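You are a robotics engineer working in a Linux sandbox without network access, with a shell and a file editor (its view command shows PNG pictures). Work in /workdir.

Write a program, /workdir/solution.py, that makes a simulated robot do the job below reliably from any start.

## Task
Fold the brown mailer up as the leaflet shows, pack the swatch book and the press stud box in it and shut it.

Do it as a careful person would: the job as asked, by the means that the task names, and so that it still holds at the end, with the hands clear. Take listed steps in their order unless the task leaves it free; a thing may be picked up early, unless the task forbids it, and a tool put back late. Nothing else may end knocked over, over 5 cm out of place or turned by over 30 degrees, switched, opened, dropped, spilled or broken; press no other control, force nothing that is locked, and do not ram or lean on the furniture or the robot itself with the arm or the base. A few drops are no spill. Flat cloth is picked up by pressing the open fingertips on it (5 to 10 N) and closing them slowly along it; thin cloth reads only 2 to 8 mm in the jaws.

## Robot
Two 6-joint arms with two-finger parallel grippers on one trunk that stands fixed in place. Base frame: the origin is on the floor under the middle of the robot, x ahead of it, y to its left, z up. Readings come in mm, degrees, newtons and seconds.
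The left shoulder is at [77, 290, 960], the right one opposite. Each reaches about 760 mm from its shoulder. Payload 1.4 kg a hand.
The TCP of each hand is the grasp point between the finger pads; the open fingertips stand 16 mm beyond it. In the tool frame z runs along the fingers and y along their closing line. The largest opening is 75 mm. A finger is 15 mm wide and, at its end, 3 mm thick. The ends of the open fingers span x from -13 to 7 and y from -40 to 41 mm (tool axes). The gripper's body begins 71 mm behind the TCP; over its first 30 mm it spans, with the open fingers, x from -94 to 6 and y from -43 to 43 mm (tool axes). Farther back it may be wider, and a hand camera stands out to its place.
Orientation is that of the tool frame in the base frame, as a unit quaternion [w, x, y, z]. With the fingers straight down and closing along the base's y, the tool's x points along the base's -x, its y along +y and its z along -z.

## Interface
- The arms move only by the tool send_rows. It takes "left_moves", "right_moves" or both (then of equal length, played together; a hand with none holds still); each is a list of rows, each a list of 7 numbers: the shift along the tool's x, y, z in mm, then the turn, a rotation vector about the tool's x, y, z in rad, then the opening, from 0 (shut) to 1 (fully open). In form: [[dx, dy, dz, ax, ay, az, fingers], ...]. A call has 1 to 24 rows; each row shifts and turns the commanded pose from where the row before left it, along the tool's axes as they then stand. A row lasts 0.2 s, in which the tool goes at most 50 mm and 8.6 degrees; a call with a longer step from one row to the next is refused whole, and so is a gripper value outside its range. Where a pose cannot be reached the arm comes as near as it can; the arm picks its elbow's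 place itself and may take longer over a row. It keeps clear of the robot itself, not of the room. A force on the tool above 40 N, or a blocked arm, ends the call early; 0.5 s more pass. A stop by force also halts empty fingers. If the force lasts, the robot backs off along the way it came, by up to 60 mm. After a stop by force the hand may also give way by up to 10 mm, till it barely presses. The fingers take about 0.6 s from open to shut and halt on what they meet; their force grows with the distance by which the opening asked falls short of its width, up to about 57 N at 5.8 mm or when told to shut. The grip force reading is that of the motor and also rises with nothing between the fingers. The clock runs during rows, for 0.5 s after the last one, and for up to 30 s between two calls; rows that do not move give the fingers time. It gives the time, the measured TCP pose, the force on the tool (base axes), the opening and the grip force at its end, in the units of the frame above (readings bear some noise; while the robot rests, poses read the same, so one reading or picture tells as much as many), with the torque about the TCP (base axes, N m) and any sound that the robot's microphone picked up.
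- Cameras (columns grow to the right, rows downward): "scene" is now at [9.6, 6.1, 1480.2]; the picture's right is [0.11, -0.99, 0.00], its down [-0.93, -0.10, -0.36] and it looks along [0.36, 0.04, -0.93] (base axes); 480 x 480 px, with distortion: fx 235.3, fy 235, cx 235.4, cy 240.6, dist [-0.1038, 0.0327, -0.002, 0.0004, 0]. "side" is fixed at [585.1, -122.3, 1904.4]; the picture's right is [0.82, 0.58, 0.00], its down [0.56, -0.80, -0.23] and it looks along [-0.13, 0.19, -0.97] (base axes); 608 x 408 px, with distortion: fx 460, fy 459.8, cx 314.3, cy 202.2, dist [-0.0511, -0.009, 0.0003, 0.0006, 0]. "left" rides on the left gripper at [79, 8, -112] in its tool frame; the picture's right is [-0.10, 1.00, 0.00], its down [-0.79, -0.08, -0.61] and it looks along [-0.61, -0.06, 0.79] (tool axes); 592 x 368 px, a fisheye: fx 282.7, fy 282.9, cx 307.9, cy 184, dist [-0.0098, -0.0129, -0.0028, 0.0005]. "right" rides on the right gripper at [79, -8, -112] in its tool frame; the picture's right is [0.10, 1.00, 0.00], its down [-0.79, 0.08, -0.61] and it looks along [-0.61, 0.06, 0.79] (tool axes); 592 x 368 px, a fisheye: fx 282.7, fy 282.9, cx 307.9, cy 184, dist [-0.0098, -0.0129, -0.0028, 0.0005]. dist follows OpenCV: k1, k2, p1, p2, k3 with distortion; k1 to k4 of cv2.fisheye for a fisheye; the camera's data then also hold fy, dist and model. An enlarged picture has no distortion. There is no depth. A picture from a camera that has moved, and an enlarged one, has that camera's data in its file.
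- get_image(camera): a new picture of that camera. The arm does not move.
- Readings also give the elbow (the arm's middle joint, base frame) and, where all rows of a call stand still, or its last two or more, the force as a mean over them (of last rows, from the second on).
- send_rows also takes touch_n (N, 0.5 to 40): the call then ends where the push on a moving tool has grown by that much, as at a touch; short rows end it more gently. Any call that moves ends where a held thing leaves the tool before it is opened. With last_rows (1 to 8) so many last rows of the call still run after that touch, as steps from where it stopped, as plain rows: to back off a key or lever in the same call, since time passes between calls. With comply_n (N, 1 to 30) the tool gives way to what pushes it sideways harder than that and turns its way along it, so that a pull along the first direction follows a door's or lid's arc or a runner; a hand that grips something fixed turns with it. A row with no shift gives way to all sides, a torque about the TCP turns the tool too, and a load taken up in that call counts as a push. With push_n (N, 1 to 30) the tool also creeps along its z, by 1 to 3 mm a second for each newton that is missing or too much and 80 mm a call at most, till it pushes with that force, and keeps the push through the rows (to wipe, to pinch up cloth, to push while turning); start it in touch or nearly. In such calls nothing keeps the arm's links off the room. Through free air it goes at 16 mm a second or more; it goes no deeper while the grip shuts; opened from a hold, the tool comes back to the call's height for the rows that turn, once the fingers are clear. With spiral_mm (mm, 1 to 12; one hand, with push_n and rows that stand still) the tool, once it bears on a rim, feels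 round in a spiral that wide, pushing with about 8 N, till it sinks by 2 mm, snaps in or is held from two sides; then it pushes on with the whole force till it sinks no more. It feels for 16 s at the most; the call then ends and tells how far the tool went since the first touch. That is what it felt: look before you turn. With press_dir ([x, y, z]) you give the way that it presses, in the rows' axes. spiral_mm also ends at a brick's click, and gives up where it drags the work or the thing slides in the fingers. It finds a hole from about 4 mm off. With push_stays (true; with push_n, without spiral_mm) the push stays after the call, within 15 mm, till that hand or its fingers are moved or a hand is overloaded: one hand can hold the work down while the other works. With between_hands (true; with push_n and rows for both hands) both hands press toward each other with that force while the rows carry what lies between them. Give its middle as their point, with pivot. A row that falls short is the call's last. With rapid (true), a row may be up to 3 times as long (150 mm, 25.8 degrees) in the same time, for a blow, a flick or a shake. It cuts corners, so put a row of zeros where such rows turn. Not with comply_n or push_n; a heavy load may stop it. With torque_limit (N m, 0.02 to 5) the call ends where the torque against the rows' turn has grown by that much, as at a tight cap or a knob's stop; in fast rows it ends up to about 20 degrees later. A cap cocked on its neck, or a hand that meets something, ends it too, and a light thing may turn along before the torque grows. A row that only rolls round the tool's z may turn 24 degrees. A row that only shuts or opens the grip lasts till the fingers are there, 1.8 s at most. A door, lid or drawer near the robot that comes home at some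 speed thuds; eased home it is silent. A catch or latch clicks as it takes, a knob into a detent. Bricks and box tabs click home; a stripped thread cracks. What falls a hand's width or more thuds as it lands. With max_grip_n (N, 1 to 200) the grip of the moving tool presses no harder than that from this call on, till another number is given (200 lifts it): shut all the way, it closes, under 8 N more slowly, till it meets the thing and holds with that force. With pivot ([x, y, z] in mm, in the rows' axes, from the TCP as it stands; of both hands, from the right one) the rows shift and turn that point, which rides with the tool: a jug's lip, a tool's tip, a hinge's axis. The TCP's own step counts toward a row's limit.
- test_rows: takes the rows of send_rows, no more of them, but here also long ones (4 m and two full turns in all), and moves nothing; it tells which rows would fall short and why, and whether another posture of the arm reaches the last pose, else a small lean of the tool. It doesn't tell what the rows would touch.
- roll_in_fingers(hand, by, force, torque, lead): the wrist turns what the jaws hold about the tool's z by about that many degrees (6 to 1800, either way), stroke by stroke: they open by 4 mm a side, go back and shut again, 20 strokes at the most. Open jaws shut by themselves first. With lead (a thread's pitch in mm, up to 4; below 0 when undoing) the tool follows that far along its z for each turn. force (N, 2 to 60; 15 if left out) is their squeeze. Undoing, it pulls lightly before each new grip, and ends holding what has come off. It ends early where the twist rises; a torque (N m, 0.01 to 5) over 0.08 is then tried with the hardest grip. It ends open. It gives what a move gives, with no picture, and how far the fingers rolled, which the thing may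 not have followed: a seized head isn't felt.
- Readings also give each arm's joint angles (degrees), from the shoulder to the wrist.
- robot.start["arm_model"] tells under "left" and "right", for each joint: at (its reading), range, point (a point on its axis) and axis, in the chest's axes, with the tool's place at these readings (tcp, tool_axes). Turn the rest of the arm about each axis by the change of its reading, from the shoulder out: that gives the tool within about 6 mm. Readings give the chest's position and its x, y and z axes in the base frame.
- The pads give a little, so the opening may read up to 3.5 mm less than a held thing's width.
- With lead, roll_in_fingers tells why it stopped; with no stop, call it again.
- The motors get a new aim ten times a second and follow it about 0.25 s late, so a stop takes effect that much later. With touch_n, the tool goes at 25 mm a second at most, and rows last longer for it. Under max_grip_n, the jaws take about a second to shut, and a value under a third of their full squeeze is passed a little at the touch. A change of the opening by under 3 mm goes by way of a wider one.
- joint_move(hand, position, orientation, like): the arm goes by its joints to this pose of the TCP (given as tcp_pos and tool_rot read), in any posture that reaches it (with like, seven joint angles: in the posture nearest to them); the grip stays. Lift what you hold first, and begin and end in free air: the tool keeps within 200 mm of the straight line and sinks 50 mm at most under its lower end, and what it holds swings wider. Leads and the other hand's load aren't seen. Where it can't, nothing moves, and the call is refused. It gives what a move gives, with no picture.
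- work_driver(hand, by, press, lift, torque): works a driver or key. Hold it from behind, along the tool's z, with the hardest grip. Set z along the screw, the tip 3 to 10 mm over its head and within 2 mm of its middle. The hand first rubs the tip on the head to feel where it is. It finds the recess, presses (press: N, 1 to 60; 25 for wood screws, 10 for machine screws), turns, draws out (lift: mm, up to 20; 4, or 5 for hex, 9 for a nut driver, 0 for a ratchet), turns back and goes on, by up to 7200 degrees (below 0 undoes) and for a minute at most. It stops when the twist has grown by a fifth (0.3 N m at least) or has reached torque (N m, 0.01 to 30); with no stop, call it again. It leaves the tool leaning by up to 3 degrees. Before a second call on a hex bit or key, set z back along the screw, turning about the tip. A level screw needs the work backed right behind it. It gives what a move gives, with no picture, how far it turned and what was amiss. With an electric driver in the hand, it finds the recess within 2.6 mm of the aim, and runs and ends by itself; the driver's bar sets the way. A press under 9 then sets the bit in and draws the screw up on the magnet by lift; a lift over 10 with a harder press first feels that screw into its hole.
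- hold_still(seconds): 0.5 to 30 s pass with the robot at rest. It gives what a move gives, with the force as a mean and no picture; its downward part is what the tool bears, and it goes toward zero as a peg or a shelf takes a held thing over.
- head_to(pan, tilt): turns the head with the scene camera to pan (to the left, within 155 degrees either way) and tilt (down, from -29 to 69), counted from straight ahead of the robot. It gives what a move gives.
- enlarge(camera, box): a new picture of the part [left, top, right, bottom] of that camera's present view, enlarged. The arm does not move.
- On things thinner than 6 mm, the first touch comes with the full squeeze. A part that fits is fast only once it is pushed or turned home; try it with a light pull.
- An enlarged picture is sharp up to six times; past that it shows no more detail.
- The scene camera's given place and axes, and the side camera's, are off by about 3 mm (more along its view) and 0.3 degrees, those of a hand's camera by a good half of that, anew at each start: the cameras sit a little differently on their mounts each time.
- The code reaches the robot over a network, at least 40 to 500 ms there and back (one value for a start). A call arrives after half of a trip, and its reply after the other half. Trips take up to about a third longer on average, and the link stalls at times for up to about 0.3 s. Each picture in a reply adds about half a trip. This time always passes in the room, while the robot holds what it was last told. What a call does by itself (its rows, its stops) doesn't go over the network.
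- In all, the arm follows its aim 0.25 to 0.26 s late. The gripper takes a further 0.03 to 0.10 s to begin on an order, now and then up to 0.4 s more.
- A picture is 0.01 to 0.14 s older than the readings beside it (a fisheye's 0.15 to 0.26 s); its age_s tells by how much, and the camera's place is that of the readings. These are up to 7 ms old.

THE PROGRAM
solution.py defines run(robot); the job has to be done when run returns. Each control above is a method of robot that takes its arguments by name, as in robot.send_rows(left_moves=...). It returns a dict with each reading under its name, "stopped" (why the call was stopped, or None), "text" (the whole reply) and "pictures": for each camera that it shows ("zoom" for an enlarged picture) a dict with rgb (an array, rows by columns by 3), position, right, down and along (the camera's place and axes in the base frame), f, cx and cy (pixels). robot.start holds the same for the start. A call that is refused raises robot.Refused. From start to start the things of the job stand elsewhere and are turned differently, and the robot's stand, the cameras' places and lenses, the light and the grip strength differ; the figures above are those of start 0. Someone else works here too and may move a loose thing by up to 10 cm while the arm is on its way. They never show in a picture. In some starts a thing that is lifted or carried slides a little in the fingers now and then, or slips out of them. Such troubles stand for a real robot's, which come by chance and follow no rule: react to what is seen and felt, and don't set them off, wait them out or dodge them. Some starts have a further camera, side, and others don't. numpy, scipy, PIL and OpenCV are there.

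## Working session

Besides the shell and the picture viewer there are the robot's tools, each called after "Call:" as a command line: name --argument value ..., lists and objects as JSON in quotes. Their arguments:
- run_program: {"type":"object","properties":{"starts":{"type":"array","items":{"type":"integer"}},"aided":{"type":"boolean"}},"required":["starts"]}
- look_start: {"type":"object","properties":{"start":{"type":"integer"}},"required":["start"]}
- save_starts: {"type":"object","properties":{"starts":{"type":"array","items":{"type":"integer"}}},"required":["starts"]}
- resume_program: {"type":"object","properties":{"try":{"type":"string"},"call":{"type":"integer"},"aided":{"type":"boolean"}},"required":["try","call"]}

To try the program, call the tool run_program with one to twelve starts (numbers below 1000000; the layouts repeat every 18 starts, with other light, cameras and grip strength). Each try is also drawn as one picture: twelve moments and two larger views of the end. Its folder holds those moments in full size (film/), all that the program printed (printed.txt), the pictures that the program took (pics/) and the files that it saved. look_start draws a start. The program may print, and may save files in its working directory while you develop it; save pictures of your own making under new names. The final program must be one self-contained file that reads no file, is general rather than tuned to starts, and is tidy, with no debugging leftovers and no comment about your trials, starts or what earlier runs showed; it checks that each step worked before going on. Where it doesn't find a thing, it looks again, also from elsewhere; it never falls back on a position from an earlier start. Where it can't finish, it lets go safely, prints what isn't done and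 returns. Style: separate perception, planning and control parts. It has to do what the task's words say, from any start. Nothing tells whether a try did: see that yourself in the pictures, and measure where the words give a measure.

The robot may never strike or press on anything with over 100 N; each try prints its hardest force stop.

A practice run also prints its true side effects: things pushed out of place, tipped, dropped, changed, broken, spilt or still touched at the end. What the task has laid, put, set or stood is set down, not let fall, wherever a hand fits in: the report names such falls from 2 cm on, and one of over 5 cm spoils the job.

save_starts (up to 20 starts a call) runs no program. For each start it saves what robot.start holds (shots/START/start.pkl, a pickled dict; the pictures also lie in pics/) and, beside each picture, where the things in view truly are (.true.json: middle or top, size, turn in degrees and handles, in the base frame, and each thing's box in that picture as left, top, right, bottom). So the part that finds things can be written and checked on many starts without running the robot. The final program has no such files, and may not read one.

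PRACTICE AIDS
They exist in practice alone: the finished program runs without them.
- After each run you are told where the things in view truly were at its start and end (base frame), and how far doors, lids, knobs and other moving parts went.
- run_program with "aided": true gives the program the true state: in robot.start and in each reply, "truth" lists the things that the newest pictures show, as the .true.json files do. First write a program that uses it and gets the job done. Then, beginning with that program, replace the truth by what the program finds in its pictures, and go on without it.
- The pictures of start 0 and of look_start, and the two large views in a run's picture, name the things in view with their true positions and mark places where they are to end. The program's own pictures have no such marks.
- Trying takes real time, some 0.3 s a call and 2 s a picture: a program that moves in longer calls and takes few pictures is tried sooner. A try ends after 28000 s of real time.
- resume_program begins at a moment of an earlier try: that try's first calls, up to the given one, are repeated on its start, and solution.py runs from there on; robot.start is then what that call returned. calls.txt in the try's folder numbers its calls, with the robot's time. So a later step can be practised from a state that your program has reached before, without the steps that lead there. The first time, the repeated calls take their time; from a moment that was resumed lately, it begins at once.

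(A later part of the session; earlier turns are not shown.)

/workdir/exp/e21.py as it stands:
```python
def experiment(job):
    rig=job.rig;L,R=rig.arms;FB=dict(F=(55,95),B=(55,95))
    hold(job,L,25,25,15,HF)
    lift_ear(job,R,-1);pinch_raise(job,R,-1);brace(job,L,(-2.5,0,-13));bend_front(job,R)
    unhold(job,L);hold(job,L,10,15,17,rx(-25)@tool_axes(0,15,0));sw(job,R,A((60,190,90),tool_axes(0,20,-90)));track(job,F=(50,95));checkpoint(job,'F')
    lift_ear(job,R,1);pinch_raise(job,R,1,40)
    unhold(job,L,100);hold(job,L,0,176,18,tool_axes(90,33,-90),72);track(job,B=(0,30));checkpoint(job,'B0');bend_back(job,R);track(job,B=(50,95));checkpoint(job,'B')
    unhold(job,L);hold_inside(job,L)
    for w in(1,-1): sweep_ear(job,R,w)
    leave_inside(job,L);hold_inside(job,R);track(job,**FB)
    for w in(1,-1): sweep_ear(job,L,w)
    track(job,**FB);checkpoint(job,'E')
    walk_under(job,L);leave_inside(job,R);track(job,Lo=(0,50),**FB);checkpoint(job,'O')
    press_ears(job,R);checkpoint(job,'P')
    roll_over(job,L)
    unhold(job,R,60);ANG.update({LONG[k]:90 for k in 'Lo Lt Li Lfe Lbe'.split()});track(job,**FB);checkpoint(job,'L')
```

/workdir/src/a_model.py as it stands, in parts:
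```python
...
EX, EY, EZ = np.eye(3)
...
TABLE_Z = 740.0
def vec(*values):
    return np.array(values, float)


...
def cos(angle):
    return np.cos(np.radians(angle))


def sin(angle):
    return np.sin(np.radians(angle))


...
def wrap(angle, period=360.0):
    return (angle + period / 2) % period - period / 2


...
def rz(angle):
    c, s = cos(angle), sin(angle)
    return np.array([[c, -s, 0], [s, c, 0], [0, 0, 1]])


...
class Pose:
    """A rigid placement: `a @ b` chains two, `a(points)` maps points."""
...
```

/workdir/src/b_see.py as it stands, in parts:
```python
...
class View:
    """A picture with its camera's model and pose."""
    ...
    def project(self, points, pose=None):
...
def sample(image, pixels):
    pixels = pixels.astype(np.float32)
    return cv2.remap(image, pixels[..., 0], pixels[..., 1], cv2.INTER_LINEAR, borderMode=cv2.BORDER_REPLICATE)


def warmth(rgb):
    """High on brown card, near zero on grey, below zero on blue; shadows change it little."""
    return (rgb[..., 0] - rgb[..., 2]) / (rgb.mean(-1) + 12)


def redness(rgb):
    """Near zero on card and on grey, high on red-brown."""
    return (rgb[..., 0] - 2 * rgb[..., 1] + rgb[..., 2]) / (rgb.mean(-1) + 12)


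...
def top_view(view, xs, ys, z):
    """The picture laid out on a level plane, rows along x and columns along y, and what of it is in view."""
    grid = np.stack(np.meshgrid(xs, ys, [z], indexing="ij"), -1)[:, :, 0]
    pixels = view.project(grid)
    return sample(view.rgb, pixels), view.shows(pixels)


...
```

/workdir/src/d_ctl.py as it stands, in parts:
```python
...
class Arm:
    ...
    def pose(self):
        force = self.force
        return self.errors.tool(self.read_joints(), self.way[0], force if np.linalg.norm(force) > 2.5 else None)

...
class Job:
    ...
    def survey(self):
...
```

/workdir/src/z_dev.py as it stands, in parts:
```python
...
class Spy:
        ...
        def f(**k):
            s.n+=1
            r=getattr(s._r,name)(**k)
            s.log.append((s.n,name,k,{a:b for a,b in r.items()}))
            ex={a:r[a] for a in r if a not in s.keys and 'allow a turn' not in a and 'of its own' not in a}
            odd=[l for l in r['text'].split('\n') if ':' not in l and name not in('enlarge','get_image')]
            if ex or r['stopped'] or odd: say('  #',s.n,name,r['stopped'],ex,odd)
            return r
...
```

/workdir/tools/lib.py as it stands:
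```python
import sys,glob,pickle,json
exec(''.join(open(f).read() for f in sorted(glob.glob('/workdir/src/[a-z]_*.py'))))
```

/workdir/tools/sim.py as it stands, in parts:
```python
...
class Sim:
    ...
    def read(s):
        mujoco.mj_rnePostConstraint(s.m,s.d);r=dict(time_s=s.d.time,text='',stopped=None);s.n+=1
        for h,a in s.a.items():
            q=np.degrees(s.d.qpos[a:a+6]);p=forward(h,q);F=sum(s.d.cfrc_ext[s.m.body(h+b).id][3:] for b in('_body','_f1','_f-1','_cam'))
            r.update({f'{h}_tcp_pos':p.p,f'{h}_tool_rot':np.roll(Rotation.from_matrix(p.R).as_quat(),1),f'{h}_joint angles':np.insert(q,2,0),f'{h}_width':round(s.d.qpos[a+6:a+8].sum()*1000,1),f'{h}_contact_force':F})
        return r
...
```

```bash
cd /workdir && cat tools/dry.py | head -40; cat /tmp/z.py | head -70; cat tools/mont.py; python3 -c "
import pickle
D=pickle.load(open('runs/045_start5/survey.pkl','rb'))
for k,v in D['truth'].items():
    if 'mailer:' not in k: print(k,v)
print({k:(v['rgb'].shape,v['f']) for k,v in D.items() if k!='truth'})
"
```

```text
#!/usr/bin/env python3
"""dry.py exp [run ck]: margins and clearances of an experiment's moves"""
import sys,glob,pickle,inspect
from scipy.spatial import cKDTree
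exec(''.join(open(f).read() for f in sorted(glob.glob('/workdir/src/[a-z]_*.py'))))
exec(compile(open(sys.argv[1]).read(),'exp','exec'))
def grid(a,b,st=9): return np.stack(np.meshgrid(*[np.linspace(u,v,2+int(abs(v-u)/st)) for u,v in zip(a,b)]),-1).reshape(-1,3)
def tube(a,b,r):
    a,b=vec(*a),vec(*b);d=unit(b-a);u=unit(np.cross(d,(.3,.5,.8)));v=np.cross(d,u);t=np.arange(0,360,20)
    return (np.linspace(a,b,2+int(np.linalg.norm(b-a)/12))[:,None]+r*(cos(t)[:,None]*u+sin(t)[:,None]*v)).reshape(-1,3)
def cloud(arm,pose=None):
    pose=pose or arm.aim.pose
    g=arm.aim.opening;s=arm.side;P=[]
    for z in np.arange(16,-72,-5):
        for k in(1,-1): P.append(grid((ip(-z,-16,-6,40,-58,55,-95),k*g/2,z),(6,k*min(45,g/2+ip(-z,-16,3,18,7,55,22)),z),6))
    P+=[grid((-97,-45,-101),(7,45,-71)),tube((-44,0,-101),(-44,0,-200),30),grid((68,8*s-15,-135),(98,8*s+15,-105)),tube((0,0,-115),(75,8*s,-120),5)]
    pts,ax,_=arm_chain(arm.hand,inverse(arm.hand,pose)[0])
    return np.vstack([pose(np.vstack(P)),tube(pts[4],pts[4]+ax[4]*s*95,30),tube(pts[4],pts[3],36),tube(pts[3],pts[2],32)])
def boxcloud():
    P=[];N=[]
    for n,(_,_,_,poly) in PANELS.items():
        g=grid((*poly.min(0),1.4),(*poly.max(0),1.4),5);g=g[[cv2.pointPolygonTest(poly.astype('f'),tuple(p[:2]),False)>=0 for p in g]]
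        g=job.box(folded(n,ANG)(g));g=g[g[:,2]>746];P.append(g);N+=[n]*len(g)
    return np.vstack(P+[[0,0,0]]),N+['']
def play(self,paths,rest=0):
    m=99;hc=hh=999;lo=999;n=max(map(len,paths.values()));wq=None;jump=0;plate=999;BP,BN=boxcloud();BT=cKDTree(BP);near=(99,);leaf=99
    for i in range(n):
        for arm,p in paths.items():
            a=p[min(i,len(p)-1)];q,mm=arm.errors.joints(a.pose,a.force);jump=max(jump,np.abs(q-arm.goal_joints).max());arm.goal_joints=q;arm.command=forward(arm.hand,q+SERVO_GIVE*push_torques(arm.hand,q,a.force))
            if mm<m: m=mm;wq=q
            arm.aim=Aim(a.pose,a.force,arm.aim.opening if a.opening is None else a.opening)
        C={a:cloud(a) for a in self.arms}
        for a in paths:
            loc=a.aim.pose.inv()(C[a]);far=np.linalg.norm(loc[:,[0,2]]-(0,16),axis=1)>45;d,j=BT.query(C[a][far]);k=d.argmin()
            if d[k]<near[0]: near=(round(d[k]),BN[j[k]],loc[far][k].round())
        c=C[self.left];leaf=min(leaf,np.max([(500+.5*(c[:,2]-740)-c[:,0])*.9,200-c[:,1],c[:,2]-1005],0).min()) if self.left in paths else 99
        hh=min(hh,cKDTree(C[self.left]).query(C[self.right],distance_upper_bound=99)[0].min(),99);lo=min(lo,*[C[a][:,2].min()-740 for a in paths])
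        hc=min(hc,cKDTree(cloud(self.left,self.left.command)).query(cloud(self.right,self.right.command),distance_upper_bound=99)[0].min(),99)
        plate=min(plate,*[np.hypot(np.maximum(C[a][:,0]-170,0),np.maximum(abs(C[a][:,2]-870)-20,0)).min() for a in paths])
    ln=[f.lineno for f in inspect.stack() if f.filename=='exp'];self.T+=(n+rest)*.2+.8*((n+rest+23)//24)
exec(open('/workdir/tools/lib.py').read())
DRY=True;peek=where=say=checkpoint=lambda *a,**k:0
def track(job,**k):
    if 'Lo' in k: ANG.update(front=76,back=76)
class Fake:
    def __init__(s):
        s.start={'text':'','stopped':None}
        for h in SIDE:
            p=tool_at((270,390*SIDE[h],940),tool_axes(0));s.start.update({h+'_tcp_pos':p.p,h+'_tool_rot':[0,0,1,0],h+'_joint angles':np.insert(inverse(h,p)[0],2,0),h+'_width':0,h+'_contact_force':[0,0,0]})
    def __getattr__(s,n): return lambda **k:s.start
REC=[];import inspect
def jf(s,aim):
    q,m=s.errors.joints(aim.pose);f=sys._getframe()
    while f.f_back.f_code.co_name not in('experiment','seq','<module>'): f=f.f_back
    REC.append((s.hand[0]+':'+f.f_code.co_name,aim.pose,aim.opening or s.aim.opening,m,s.hand));return q
Arm.joints_for=jf;Rig.send=lambda *a:0;Arm.tip=property(lambda s:s.aim.pose(TIP))
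exec(open('exp/e21.py').read())
def seq(b):
    REC.clear();ANG.clear();job=Job(Fake());job.box=on_table(*b);L,R=job.rig.arms;experiment(job)
    hold_inside(job,L);walk_under(job,R);leave_inside(job,L);clamp_wall(job,L);roll_over(job,R);unclamp(job,L);ANG.update(back=91,lid=0)
    rails(job,R);fold_wing(job,L);unrails(job,R);rails(job,L);fold_wing(job,R);fold_tuck(job,R);unrails(job,L);fence(job,R);shut_lid(job,L);return job
def pts(hand,pose,g):
    P=[(x0+(7.5-x0)*u,k*(g/2+th*v),z) for z in np.linspace(16,-71,12) for x0,th in[(ip(-z,-16,-7.5,55,-85),ip(-z,-16,3,18,7,55,22))] for u in np.linspace(0,1,6) for v in(0,1) for k in(1,-1)]
    P=np.r_[P,block((-97,-50,-101),(7,50,-60)),block((68,-25,-138),(100,25,-102))];J,ax,_=arm_chain(hand,inverse(hand,pose)[0])
    C=np.r_[np.linspace(J[4]+75*SIDE[hand]*ax[4],J[4],4),np.linspace(J[4],J[3],3),np.linspace(J[3],J[2],6)];return pose(P),C
if __name__=='__main__':
  for b in((395,0,0),(395,40,0),(395,80,0),(410,0,0),(410,50,0),(410,50,-5),(395,-60,0),(395,-100,0),(380,0,0),(380,-50,0)):
    seq(b);M={}
    for n,p,g,m,h in REC: M[n]=min(M.get(n,99),round(m))
    print(b,{k:v for k,v in M.items() if v<3})
  job=seq((395,0,0));im=np.full((520,760,3),255,np.uint8);px=lambda P:np.int32(np.c_[380-P[:,1],330-P[:,0]])
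  cv2.polylines(im,[px(OUTLINE)],True,(0,0,0));W_=[]
  for n,p,g,m,h in REC:
    P,C=pts(h,p,g);P=job.box.inv()(P);C=job.box.inv()(C)
    if h=='left': W_+=[np.c_[P,0*P[:,0]],np.c_[C,0*C[:,0]+38]]
    for u,v in px(P[P[:,2]<27]): cv2.circle(im,(u,v),1,(0,0,255),-1)
  W_=np.vstack(W_)
  for xf in(90,110,130,150,170,200,240,300):
    k=W_[:,0]+W_[:,3]*1.1-.5*W_[:,2]>xf;print('leaflet foot X',xf,'needs Y >',(W_[k,1]+W_[k,3]).max().round() if k.any() else None,end='; ')
  for a in range(-300,301,100): im[::5,380-a]=0;im[min(330-a,519),::5]=0
  cv2.imwrite('pics/m.png',im)
#!/usr/bin/env python3
"""mont.py out cols scale files..."""
import sys
from PIL import Image, ImageDraw
out,cols,sc=sys.argv[1],int(sys.argv[2]),float(sys.argv[3])
ims=[Image.open(f).convert('RGB') for f in sys.argv[4:]]
ims=[i.resize((int(i.width*sc),int(i.height*sc)),Image.LANCZOS) for i in ims]
w=max(i.width for i in ims);h=max(i.height for i in ims)
rows=(len(ims)+cols-1)//cols
M=Image.new('RGB',(w*cols,h*rows))
for k,i in enumerate(ims):
    ImageDraw.Draw(i).text((3,3),sys.argv[4+k].split('/')[-1],fill=(255,255,0))
    M.paste(i,((k%cols)*w,(k//cols)*h))
M.save(out)
brown mailer {'name': 'brown mailer', 'centre': [456.0, 117.0, 741.0], 'size': [206.0, 118.0, 3.0], 'yaw': -97.0, 'tilt': 0, 'foot_top_z': [740.0, 743.0]}
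swatch book {'name': 'swatch book', 'centre': [532.0, 516.0, 748.0], 'size': [110.0, 49.0, 17.0], 'yaw': 62.0, 'tilt': 0, 'foot_top_z': [740.0, 757.0]}
brown mailer inside {'name': 'brown mailer inside', 'top': [460.0, 117.0, 743.0], 'size': [162.0, 91.0], 'yaw': -97.0}
press stud box {'name': 'press stud box', 'centre': [630.0, -116.0, 749.0], 'size': [85.0, 52.0, 18.0], 'yaw': 72.0, 'tilt': 0, 'foot_top_z': [740.0, 758.0]}
brown mailer left front ear {'name': 'brown mailer left front ear', 'centre': [383.0, 253.0, 741.0], 'handles': [[389.0, 273.0, 741.0]], 'moves': 'turns', 'axis': [0.99, -0.11, 0.0], 'pivot': [378.0, 227.0, 741.0], 'now': -0.0, 'shut_open': [90.0, 0.0]}
brown mailer left inner wall {'name': 'brown mailer left inner wall', 'centre': [479.0, 317.0, 741.0], 'handles': [[481.0, 339.0, 741.0]], 'moves': 'turns', 'axis': [0.99, -0.11, 0.0], 'pivot': [475.0, 287.0, 741.0], 'now': 0.0, 'shut_open': [90.0, 0.0]}
brown mailer left wall top {'name': 'brown mailer left wall top', 'centre': [475.0, 284.0, 741.0], 'moves': 'turns', 'axis': [0.99, -0.11, 0.0], 'pivot': [475.0, 281.0, 741.0], 'now': 0.0, 'shut_open': [90.0, 0.0]}
brown mailer left outer wall {'name': 'brown mailer left outer wall', 'centre': [471.0, 251.0, 741.0], 'moves': 'turns', 'axis': [0.99, -0.11, 0.0], 'pivot': [468.0, 220.0, 741.0], 'now': -0.0, 'shut_open': [90.0, 0.0]}
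brown mailer front wall {'name': 'brown mailer front wall', 'centre': [367.0, 128.0, 741.0], 'moves': 'turns', 'axis': [0.11, 0.99, 0.0], 'pivot': [397.0, 124.0, 741.0], 'now': -0.0, 'shut_open': [90.0, 0.0]}
{'scene': ((480, 480, 3), 224.7), 'table': ((480, 480, 3), 296.8), 'swatch book': ((480, 480, 3), 1285.2), 'press stud box': ((480, 480, 3), 1393.5)}
```

```bash
cd /workdir && python3 -c "
import pickle,cv2,numpy as np
ims=[]
for s in (2,5,7,8,9,10,15,16):
    D=pickle.load(open(f'runs/045_start{s}/survey.pkl','rb'));ims.append(cv2.resize(D['table']['rgb'][...,::-1],(480,480)))
cv2.imwrite('pics/m.png',np.vstack([np.hstack(ims[:4]),np.hstack(ims[4:])]))
"
```

```text
(no output)
```

View /workdir/pics/m.png

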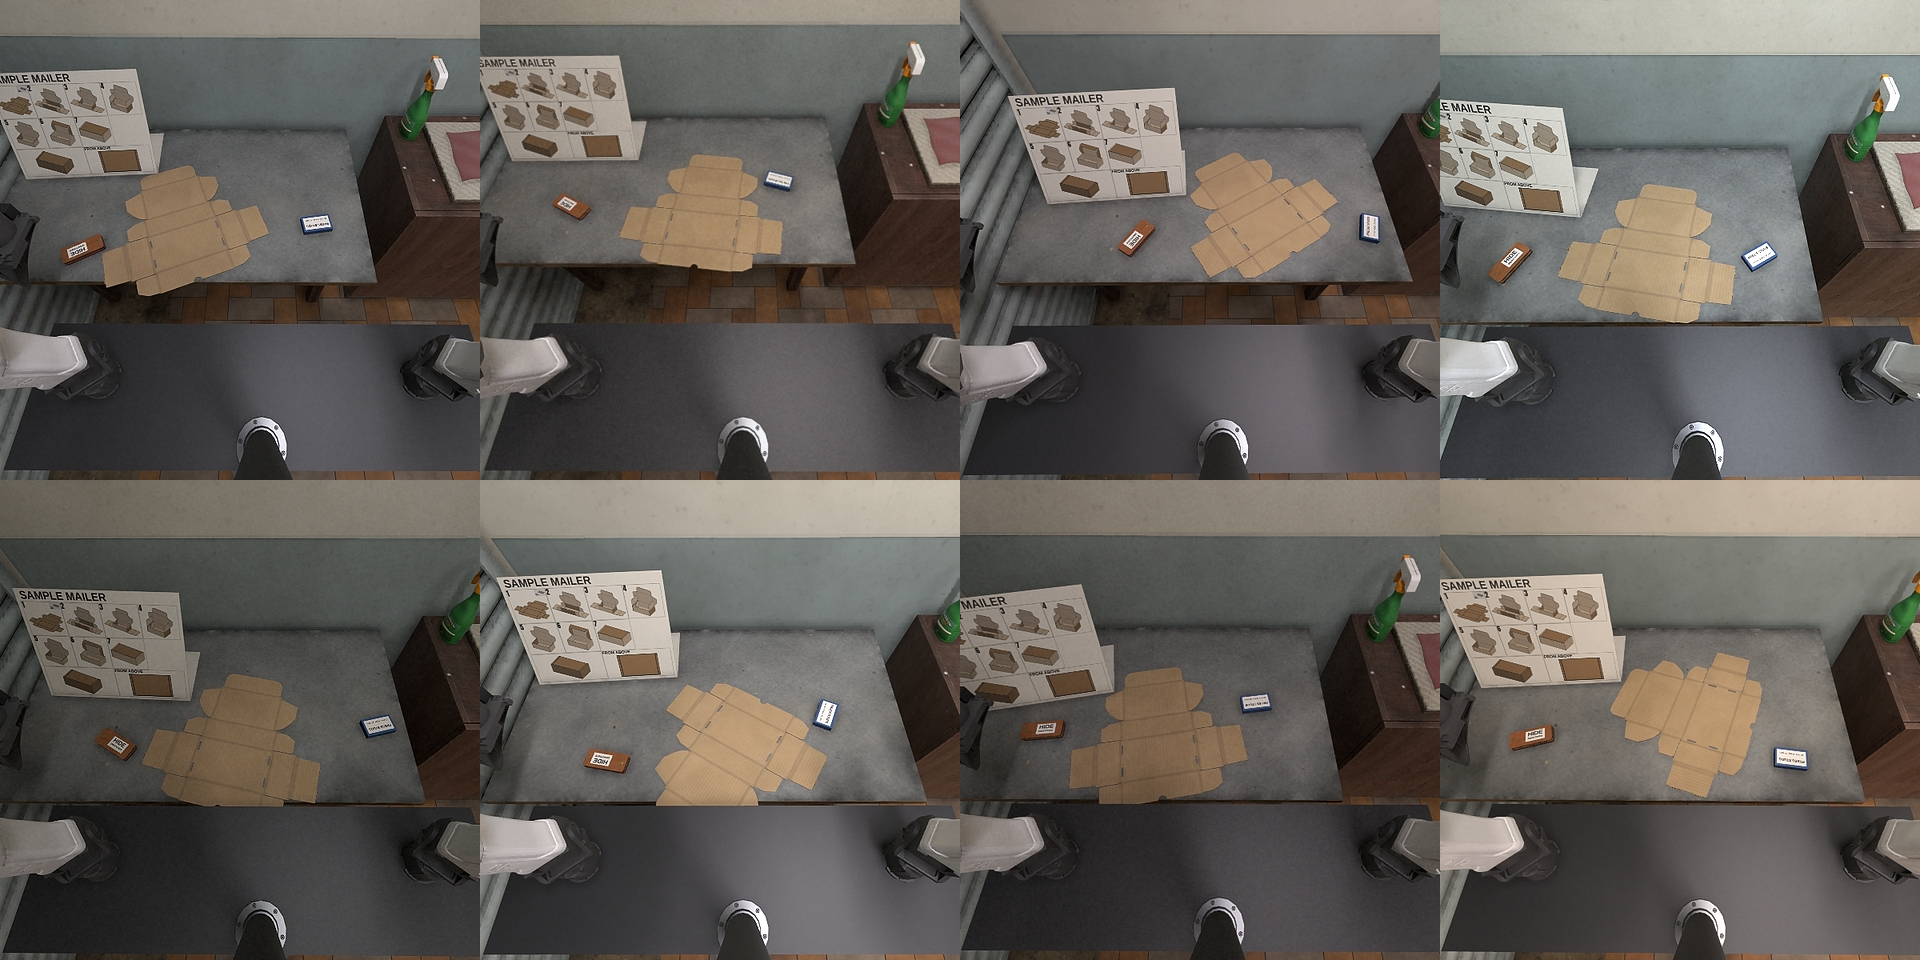

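```bash
cd /workdir; python3 -c "
exec(open('tools/lib.py').read())
ims=[];fs=[]
for n,f in(('swatch book',redness),('press stud box',lambda c:-warmth(c))):
  for s in (2,5,7,8,9,10,15,16):
    D=pickle.load(open(f'runs/045_start{s}/survey.pkl','rb'));c=D[n]['rgb'][120:360,120:360];ims.append(c[...,::-1]);fs.append(cv2.cvtColor(np.uint8(np.clip(f(cv2.GaussianBlur(c.astype('f'),(0,0),.8))*300+60,0,255)),cv2.COLOR_GRAY2BGR))
cv2.imwrite('pics/m.png',np.vstack([np.hstack(ims[:8]),np.hstack(fs[:8]),np.hstack(ims[8:]),np.hstack(fs[8:])]))
"
```

```text
43:tools/sim.py = my own offline mujoco surrogate (dev only, never in solution).
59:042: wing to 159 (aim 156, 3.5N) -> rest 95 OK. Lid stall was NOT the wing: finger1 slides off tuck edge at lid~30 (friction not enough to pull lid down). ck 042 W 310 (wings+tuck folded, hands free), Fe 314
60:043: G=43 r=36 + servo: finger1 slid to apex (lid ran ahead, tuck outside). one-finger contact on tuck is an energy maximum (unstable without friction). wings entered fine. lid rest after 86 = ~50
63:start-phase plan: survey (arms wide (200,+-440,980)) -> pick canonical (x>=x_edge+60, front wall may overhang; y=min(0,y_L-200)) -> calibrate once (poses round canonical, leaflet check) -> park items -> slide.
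```

View /workdir/pics/m.png

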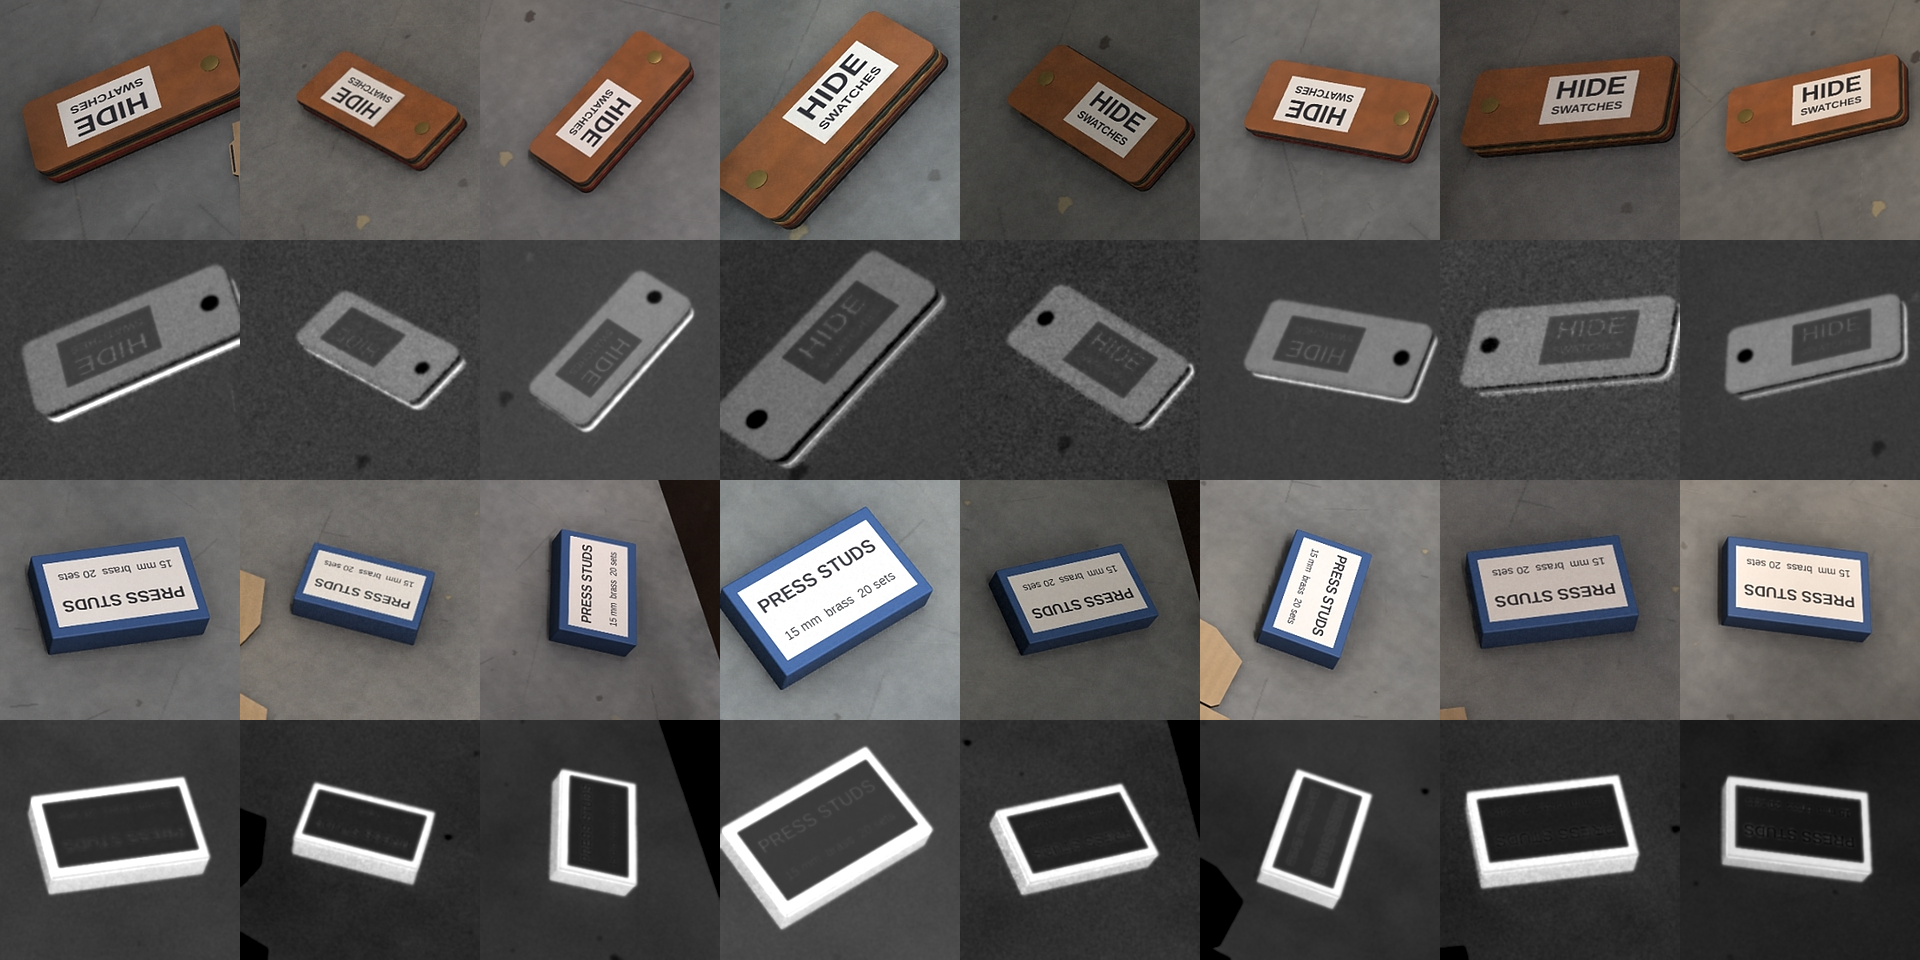

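```bash
cd /workdir && cat >> src/a_model.py <<'EOF'
# ---- goods and surroundings -------------------------------------------------

TABLE_SIZE = vec(600, 1100)
LEAFLET = np.array([(x, y, z) for x, z in ((0, 0), (193, 0), (132, 265)) for y in (0, 420)], float)


class Item:
    """A thing to be packed: a block with rounded corners, its origin under its middle and X along it."""

    def __init__(self, name, size, rounding, coloured):
        self.name, self.size, self.coloured = name, vec(*size), coloured
        angles = np.array([quarter + a for quarter in range(0, 360, 90) for a in (1, 45, 89)])
        around = np.c_[cos(angles), sin(angles)]
        self.outline = np.sign(around) * (self.size[:2] / 2 - rounding) + rounding * around
        self.corners = np.array([(x, y, z) for x, y in self.outline for z in (0, size[2])])
        self.pose = None


def flat(outline):
    return np.pad(np.asarray(outline, float), ((0, 0), (0, 1)))


EOF
cat > src/c_room.py <<'EOF'
def table_corner(view):
    """The near right corner of the table, where the grey top begins against the dark or brown room."""
    xs, ys = np.arange(196, 800, 4.0), np.arange(-720, 420, 4.0)
    rgb, _ = top_view(view, xs, ys, TABLE_Z)
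    grey = np.log(rgb[..., 2] + 15) - np.clip(warmth(rgb), 0, None)
    ahead = np.percentile((grey[5:] - grey[:-5])[:, ys > -260], 75, axis=1)
    front = xs[np.convolve(ahead, np.ones(5), "same").argmax()] + 10 if ahead.max() > 0.45 else xs[0]
    aside = np.median((grey[:, 5:] - grey[:, :-5])[xs > front + 30], axis=0)
    return vec(front, ys[np.convolve(aside, np.ones(5), "same")[ys[:-5] < -150].argmax()] + 10)


def find_leaflet(view, corner):
    """The pose of the leaflet stand's near right foot corner, or None if no white board stands on the table."""
    foot = np.array([(0, y, 0) for y in range(10, 250, 20)], float)
    edge = np.linspace(0.04, 0.96, 12)[:, None] * LEAFLET[4]
    inside, outside = np.r_[foot + (3, 0, 6), edge + 5 * EY], np.r_[foot - 7 * EX, edge - 5 * EY]
    light = np.log(cv2.GaussianBlur(view.rgb[..., 2], (0, 0), 0.7) + 15)
    places = np.array([(*corner + (x, y), TABLE_Z) for x in range(150, 480, 4) for y in range(300, 900, 4)])
    best = (0.15, None)
    for heading in np.arange(-20, 21, 2.5):
        bright, dull = (sample(light, view.project(places[:, None] + points @ rz(heading).T))
                        for points in (inside, outside))
        scores = np.clip(bright - dull, -0.4, 0.4).mean(1)
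        if scores.max() > best[0]:
            best = (scores.max(), Pose(places[scores.argmax()], rz(heading)))
    return best[1]


def find_item(view, item, low, high, base=TABLE_Z):
    """The pose of an item that lies flat at height `base` between two corners, or None if it is not seen whole."""
    cell = max(1.0, (high - low).max() / 450)
    top, eye = base + item.size[2], view.pose.p
    rgb, shown = top_view(view, np.arange(low[0], high[0], cell), np.arange(low[1], high[1], cell), top)
    mask = np.uint8(item.coloured(cv2.GaussianBlur(rgb, (0, 0), 1.2 / cell)) & shown)
    mask = cv2.morphologyEx(mask, cv2.MORPH_CLOSE, np.ones((1 + 2 * round(4 / cell),) * 2))
    around = np.array([(cos(a), sin(a)) for a in range(0, 360, 5)]).T

    def misfit(x, hull):
        corners = Pose((x[0], x[1], base), rz(x[2]))(item.corners) - eye
        shadow = eye[:2] + corners[:, :2] * (top - eye[2]) / corners[:, 2:]
        return (shadow @ around).max(0) - (hull @ around).max(0)

    best = (1.5 + 1.5 * cell, None)
    for contour in cv2.findContours(mask, cv2.RETR_EXTERNAL, cv2.CHAIN_APPROX_SIMPLE)[0]:
        hull = np.float32(cv2.convexHull(contour)[:, 0, ::-1] * cell + low)
        if 0.6 < cv2.contourArea(hull) / item.size[:2].prod() < 2.5:
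            centre, (a, b), angle = cv2.minAreaRect(hull)
            fit = least_squares(misfit, [*centre, angle + 90 * (b > a)], args=(hull,), loss="soft_l1", diff_step=1e-5)
            if np.abs(fit.fun).mean() < best[0]:
                best = (np.abs(fit.fun).mean(), Pose((*fit.x[:2], base), rz(fit.x[2])))
    return best[1]


EOF
cat > /tmp/p1.py <<'EOF'
exec(open('/workdir/tools/lib.py').read());import time
IT=[Item('swatch book',(110,49,17),7,lambda c:redness(c)>.19),Item('press stud box',(85,52,18),1,lambda c:warmth(c)<-.33)]
ims=[]
for s in (2,5,7,8,9,10,15,16):
    D=pickle.load(open(f'runs/045_start{s}/survey.pkl','rb'));v=View(D['scene']);t0=time.time()
    c=table_corner(v);l=find_leaflet(v,c);o=[s,c,l.p[:2],l.heading.round(),round(time.time()-t0,1)]
    im=cv2.resize(D['scene']['rgb'][...,::-1],None,fx=2,fy=2)
    def dr(P): 
        P=np.vstack([np.linspace(a,b,10) for a,b in zip(P,np.roll(P,-1,0))]);cv2.polylines(im,[np.int32(v.project(P)*2+.5)],True,(0,255,0))
    dr(flat(c+vec((0,0),(0,1),(1,1),(1,0))*TABLE_SIZE)+740*EZ);dr(l(LEAFLET[[0,1,5,4]]));ims.append(im[180:520,100:740])
    for it in IT:
        T=D['truth'][it.name];p=find_item(v,it,c-20,c+TABLE_SIZE)
        for k in range(2):
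            o.append(None if p is None else np.r_[p.p[:2]-T['centre'][:2],wrap(p.heading-T['yaw'],180)])
            if p is not None: p=find_item(View(D[it.name]),it,p.p[:2]-85,p.p[:2]+85)
    print(*o)
cv2.imwrite('pics/m.png',np.vstack([np.hstack(ims[k:k+2]) for k in(0,2,4,6)]))
EOF
python3 /tmp/p1.py
```

```text
2 [ 302. -310.] [676. 338.] 2.0 1.1 None None None None
5 [ 354. -318.] [740. 342.] 2.0 1.1 None None None None
7 [ 302. -514.] [592. 106.] 5.0 1.0 [ 3.7  4.2 -1. ] [3.3 2.5 0.4] None None
8 [ 214. -306.] [500. 354.] -7.0 0.9 None None [-0.   5.7 -1. ] [-1.1  4.5 -0.5]
9 [ 214. -410.] [496. 206.] -2.0 0.9 None None None None
10 [ 214. -466.] [584. 194.] 5.0 1.0 None None None None
15 [ 214. -306.] [524. 322.] 10.0 1.0 None None None None
16 [ 214. -414.] [568. 242.] 5.0 0.9 None None None None
```

View /workdir/pics/m.png

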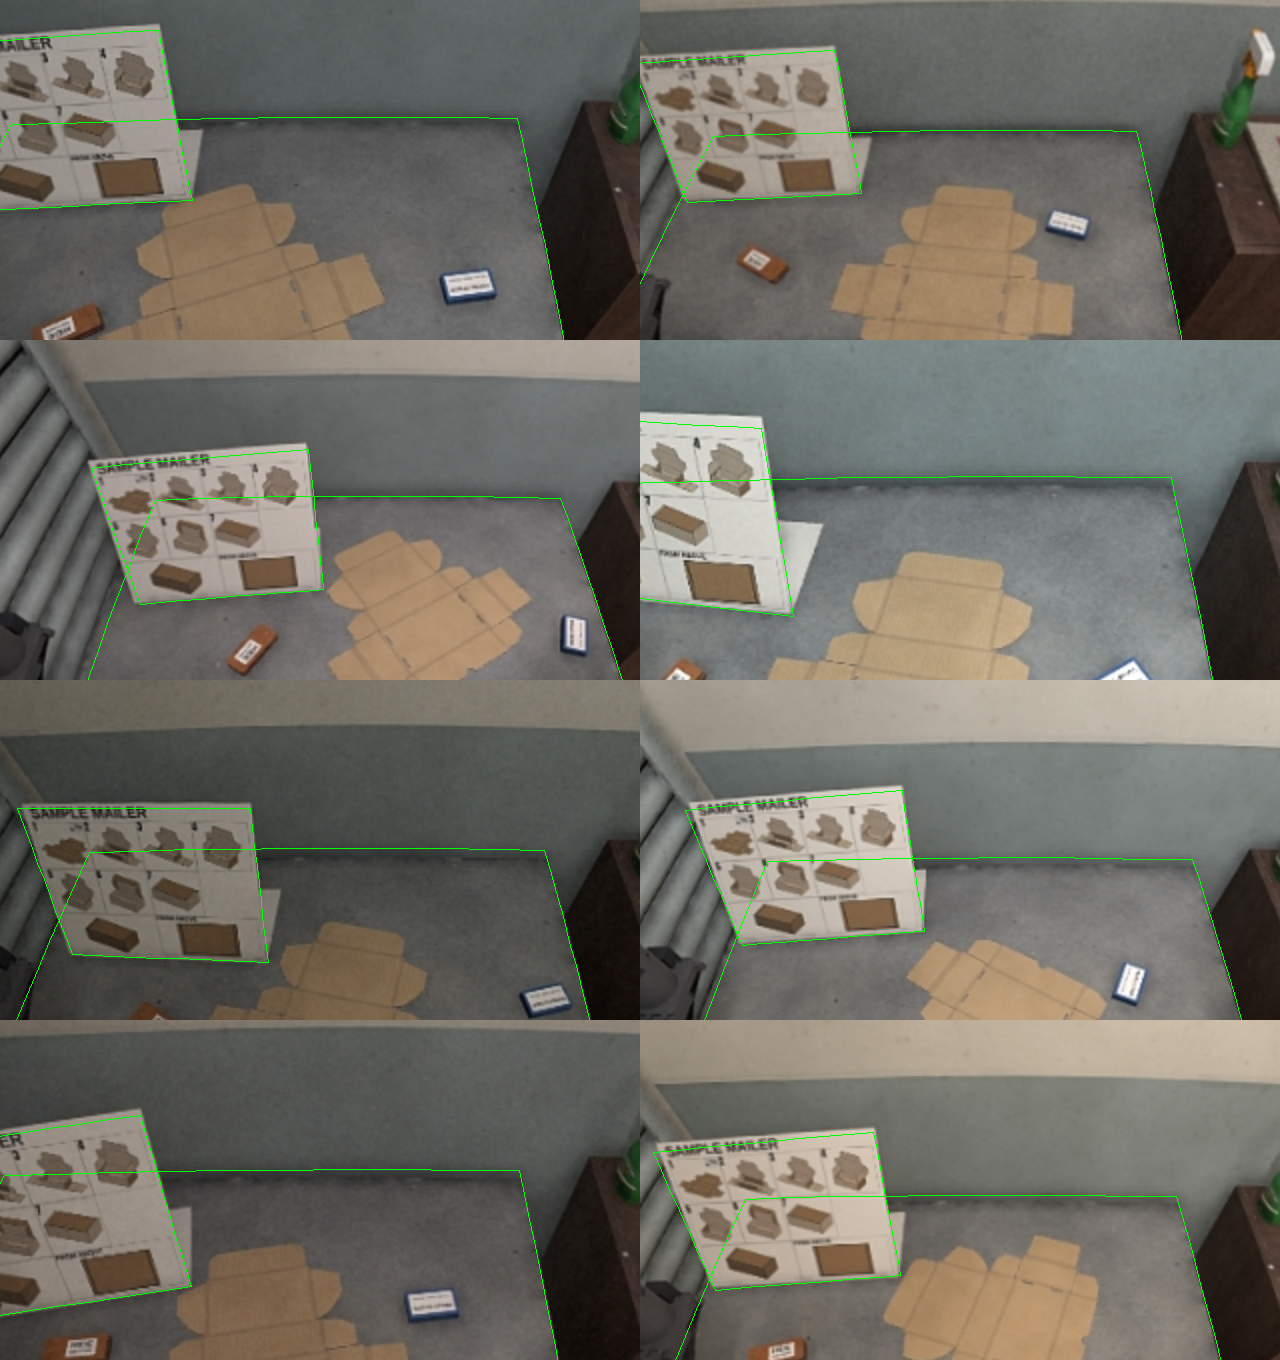

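```bash
cd /workdir && python3 - <<'EOF'
s=open('src/c_room.py').read()
s=s.replace("np.arange(196, 800, 4.0)","np.arange(176, 800, 4.0)").replace("if ahead.max() > 0.45 else xs[0]","if ahead.max() > 0.45 else xs[0] + 20")
s=s.replace('''def find_item(view, item, low, high, base=TABLE_Z):
    """The pose of an item that lies flat at height `base` between two corners, or None if it is not seen whole."""
    cell = max(1.0, (high - low).max() / 450)
    top, eye = base + item.size[2], view.pose.p
    rgb, shown = top_view(view, np.arange(low[0], high[0], cell), np.arange(low[1], high[1], cell), top)
    mask = np.uint8(item.coloured(cv2.GaussianBlur(rgb, (0, 0), 1.2 / cell)) & shown)
    mask = cv2.morphologyEx(mask, cv2.MORPH_CLOSE, np.ones((1 + 2 * round(4 / cell),) * 2))
''','''def item_spots(view, item, corner, count=3):
    """The places on the table that stand out most in an item's colour."""
    xs, ys = (np.arange(start - 40, start + size, 4.0) for start, size in zip(corner, TABLE_SIZE))
    rgb, shown = top_view(view, xs, ys, TABLE_Z + item.size[2])
    colour = np.float32(np.clip(item.colour(rgb), 0, 2) * shown)
    score = cv2.GaussianBlur(colour, (0, 0), 6) - cv2.GaussianBlur(colour, (0, 0), 16)
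    score[:10], score[:, :10] = 0, 0
    for _ in range(count):
        row, column = np.unravel_index(score.argmax(), score.shape)
        cv2.circle(score, (int(column), int(row)), 20, 0, -1)
        yield vec(xs[row], ys[column], TABLE_Z)


def find_item(view, item, near):
    """The pose of an item that lies flat at the height of the point `near`, or None if it is not seen whole."""
    low, base, top, eye = near[:2] - 130, near[2], near[2] + item.size[2], view.pose.p
    rgb, shown = top_view(view, low[0] + np.arange(260), low[1] + np.arange(260), top)
    mask = np.uint8((item.colour(cv2.GaussianBlur(rgb, (0, 0), 1)) > 1) & shown)
    mask = cv2.morphologyEx(cv2.medianBlur(mask, 3), cv2.MORPH_CLOSE, np.ones((9, 9)))
''').replace("best = (1.5 + 1.5 * cell, None)","best = (2.5, None)").replace("[:, 0, ::-1] * cell + low","[:, 0, ::-1] + low")
open('src/c_room.py','w').write(s)
s=open('src/a_model.py').read().replace("rounding, coloured)","rounding, colour)").replace("self.coloured = name, vec(*size), coloured","self.colour = name, vec(*size), colour")
open('src/a_model.py','w').write(s)
EOF
cat > /tmp/p1.py <<'EOF'
exec(open('/workdir/tools/lib.py').read());import time
IT=[Item('swatch book',(110,49,17),7,lambda c:redness(c)/.19),Item('press stud box',(85,52,18),1,lambda c:-warmth(c)/.33)]
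_ls=least_squares
def least_squares(*a,**k):
    r=_ls(*a,**k);MF.append(np.abs(r.fun).mean().round(1));return r
for s in (2,5,7,8,9,10,15,16):
    D=pickle.load(open(f'runs/045_start{s}/survey.pkl','rb'));v=View(D['scene']);t0=time.time();MF=[]
    c=table_corner(v);o=[s,c]
    for it in IT:
        T=D['truth'][it.name];S=list(item_spots(v,it,c));o.append(S[0][:2]-T['centre'][:2])
        p=find_item(View(D[it.name]),it,S[0]);o.append(None if p is None else np.r_[p.p[:2]-T['centre'][:2],wrap(p.heading-T['yaw'],180)])
    print(*o,MF)
for s in range(18):
    st=pickle.load(open(f'shots/{s}/start.pkl','rb'));v=View(st['pictures']['scene']);c=table_corner(v);l=find_leaflet(v,c)
    print(s,c,l and (l.p[:2],l.heading.round()),[next(item_spots(v,it,c))[:2] for it in IT])
EOF
python3 /tmp/p1.py
```

```text
2 [ 302. -310.] [  7. -31.] [ 4.3 -1.6  1. ] [-22.  11.] [ 1.6 -0.9  0.1] [1.8, 1.6]
5 [ 354. -318.] [-14. -30.] [ 5.7 -2.3 -0.2] [-20.   2.] [ 7.5 -4.4 -1.1] [1.5, 1.8]
7 [ 302. -514.] [ 21. -17.] [3.3 2.5 0.3] [-25.  20.] [ 5.2 -2.4  0.3] [0.6, 1.5]
8 [ 202. -306.] [-31.  21.] None [-27.  28.] [-1.2  4.5 -0.4] [0.9]
9 [ 202. -410.] [13. 22.] None [-23.  24.] [-2.6 -2.5 -1.3] [1.8]
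10 [ 202. -466.] [ -9. -29.] [-1.5 -2.3  0.1] [-32.  15.] [ 0.9 -3.6 -0.1] [1.3, 1.6]
15 [ 210. -306.] [-1. 31.] [ 3.3  1.4 -1. ] [-23.   2.] [ 2.1  1.3 -0. ] [1.9, 1.6]
16 [ 206. -414.] [-8. 27.] [ 2.9 -0.3 -0. ] [-22.  10.] [-0.1 -1.8 -0.2] [1.5, 2.0]
0 [ 250. -410.] (array([612., 254.]), 2.0) [array([318., 322.]), array([ 490., -250.])]
1 [ 246. -410.] (array([560., 306.]), 12.0) [array([366., 326.]), array([ 446., -306.])]
2 [ 302. -306.] (array([680., 334.]), 5.0) [array([390., 474.]), array([ 454., -150.])]
3 [ 206. -454.] (array([544., 358.]), 7.0) [array([326., 314.]), array([ 422., -330.])]
4 [ 206. -454.] (array([528., 274.]), -5.0) [array([418., 330.]), array([ 482., -326.])]
5 [ 354. -314.] (array([736., 346.]), 0.0) [array([522., 486.]), array([ 610., -114.])]
6 [ 210. -358.] (array([532., 302.]), -2.0) [array([382., 418.]), array([ 246., -190.])]
7 [ 302. -514.] (array([592., 106.]), 5.0) [array([450., 222.]), array([ 430., -410.])]
8 [ 198. -306.] (array([584., 394.]), -20.0) [array([322., 522.]), array([ 346., -138.])]
9 [ 202. -414.] (array([496., 206.]), -2.0) [array([326., 354.]), array([ 386., -302.])]
10 [ 202. -466.] (array([576., 302.]), 5.0) [array([294., 326.]), array([ 410., -226.])]
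11 [ 302. -354.] (array([612., 266.]), -5.0) [array([438., 458.]), array([ 426., -214.])]
12 [ 210. -418.] (array([580., 230.]), 7.0) [array([322., 198.]), array([ 366., -266.])]
13 [ 206. -410.] (array([532., 430.]), -2.0) [array([342., 358.]), array([ 290., -270.])]
14 [ 294. -458.] (array([668., 250.]), 20.0) [array([354., 334.]), array([ 562., -270.])]
15 [ 206. -306.] (array([480., 514.]), 7.0) [array([382., 454.]), array([454., -98.])]
16 [ 206. -414.] (array([552., 398.]), 2.0) [array([358., 490.]), array([ 286., -226.])]
17 [ 206. -414.] (array([524., 298.]), 0.0) [array([334., 338.]), array([ 346., -250.])]
```

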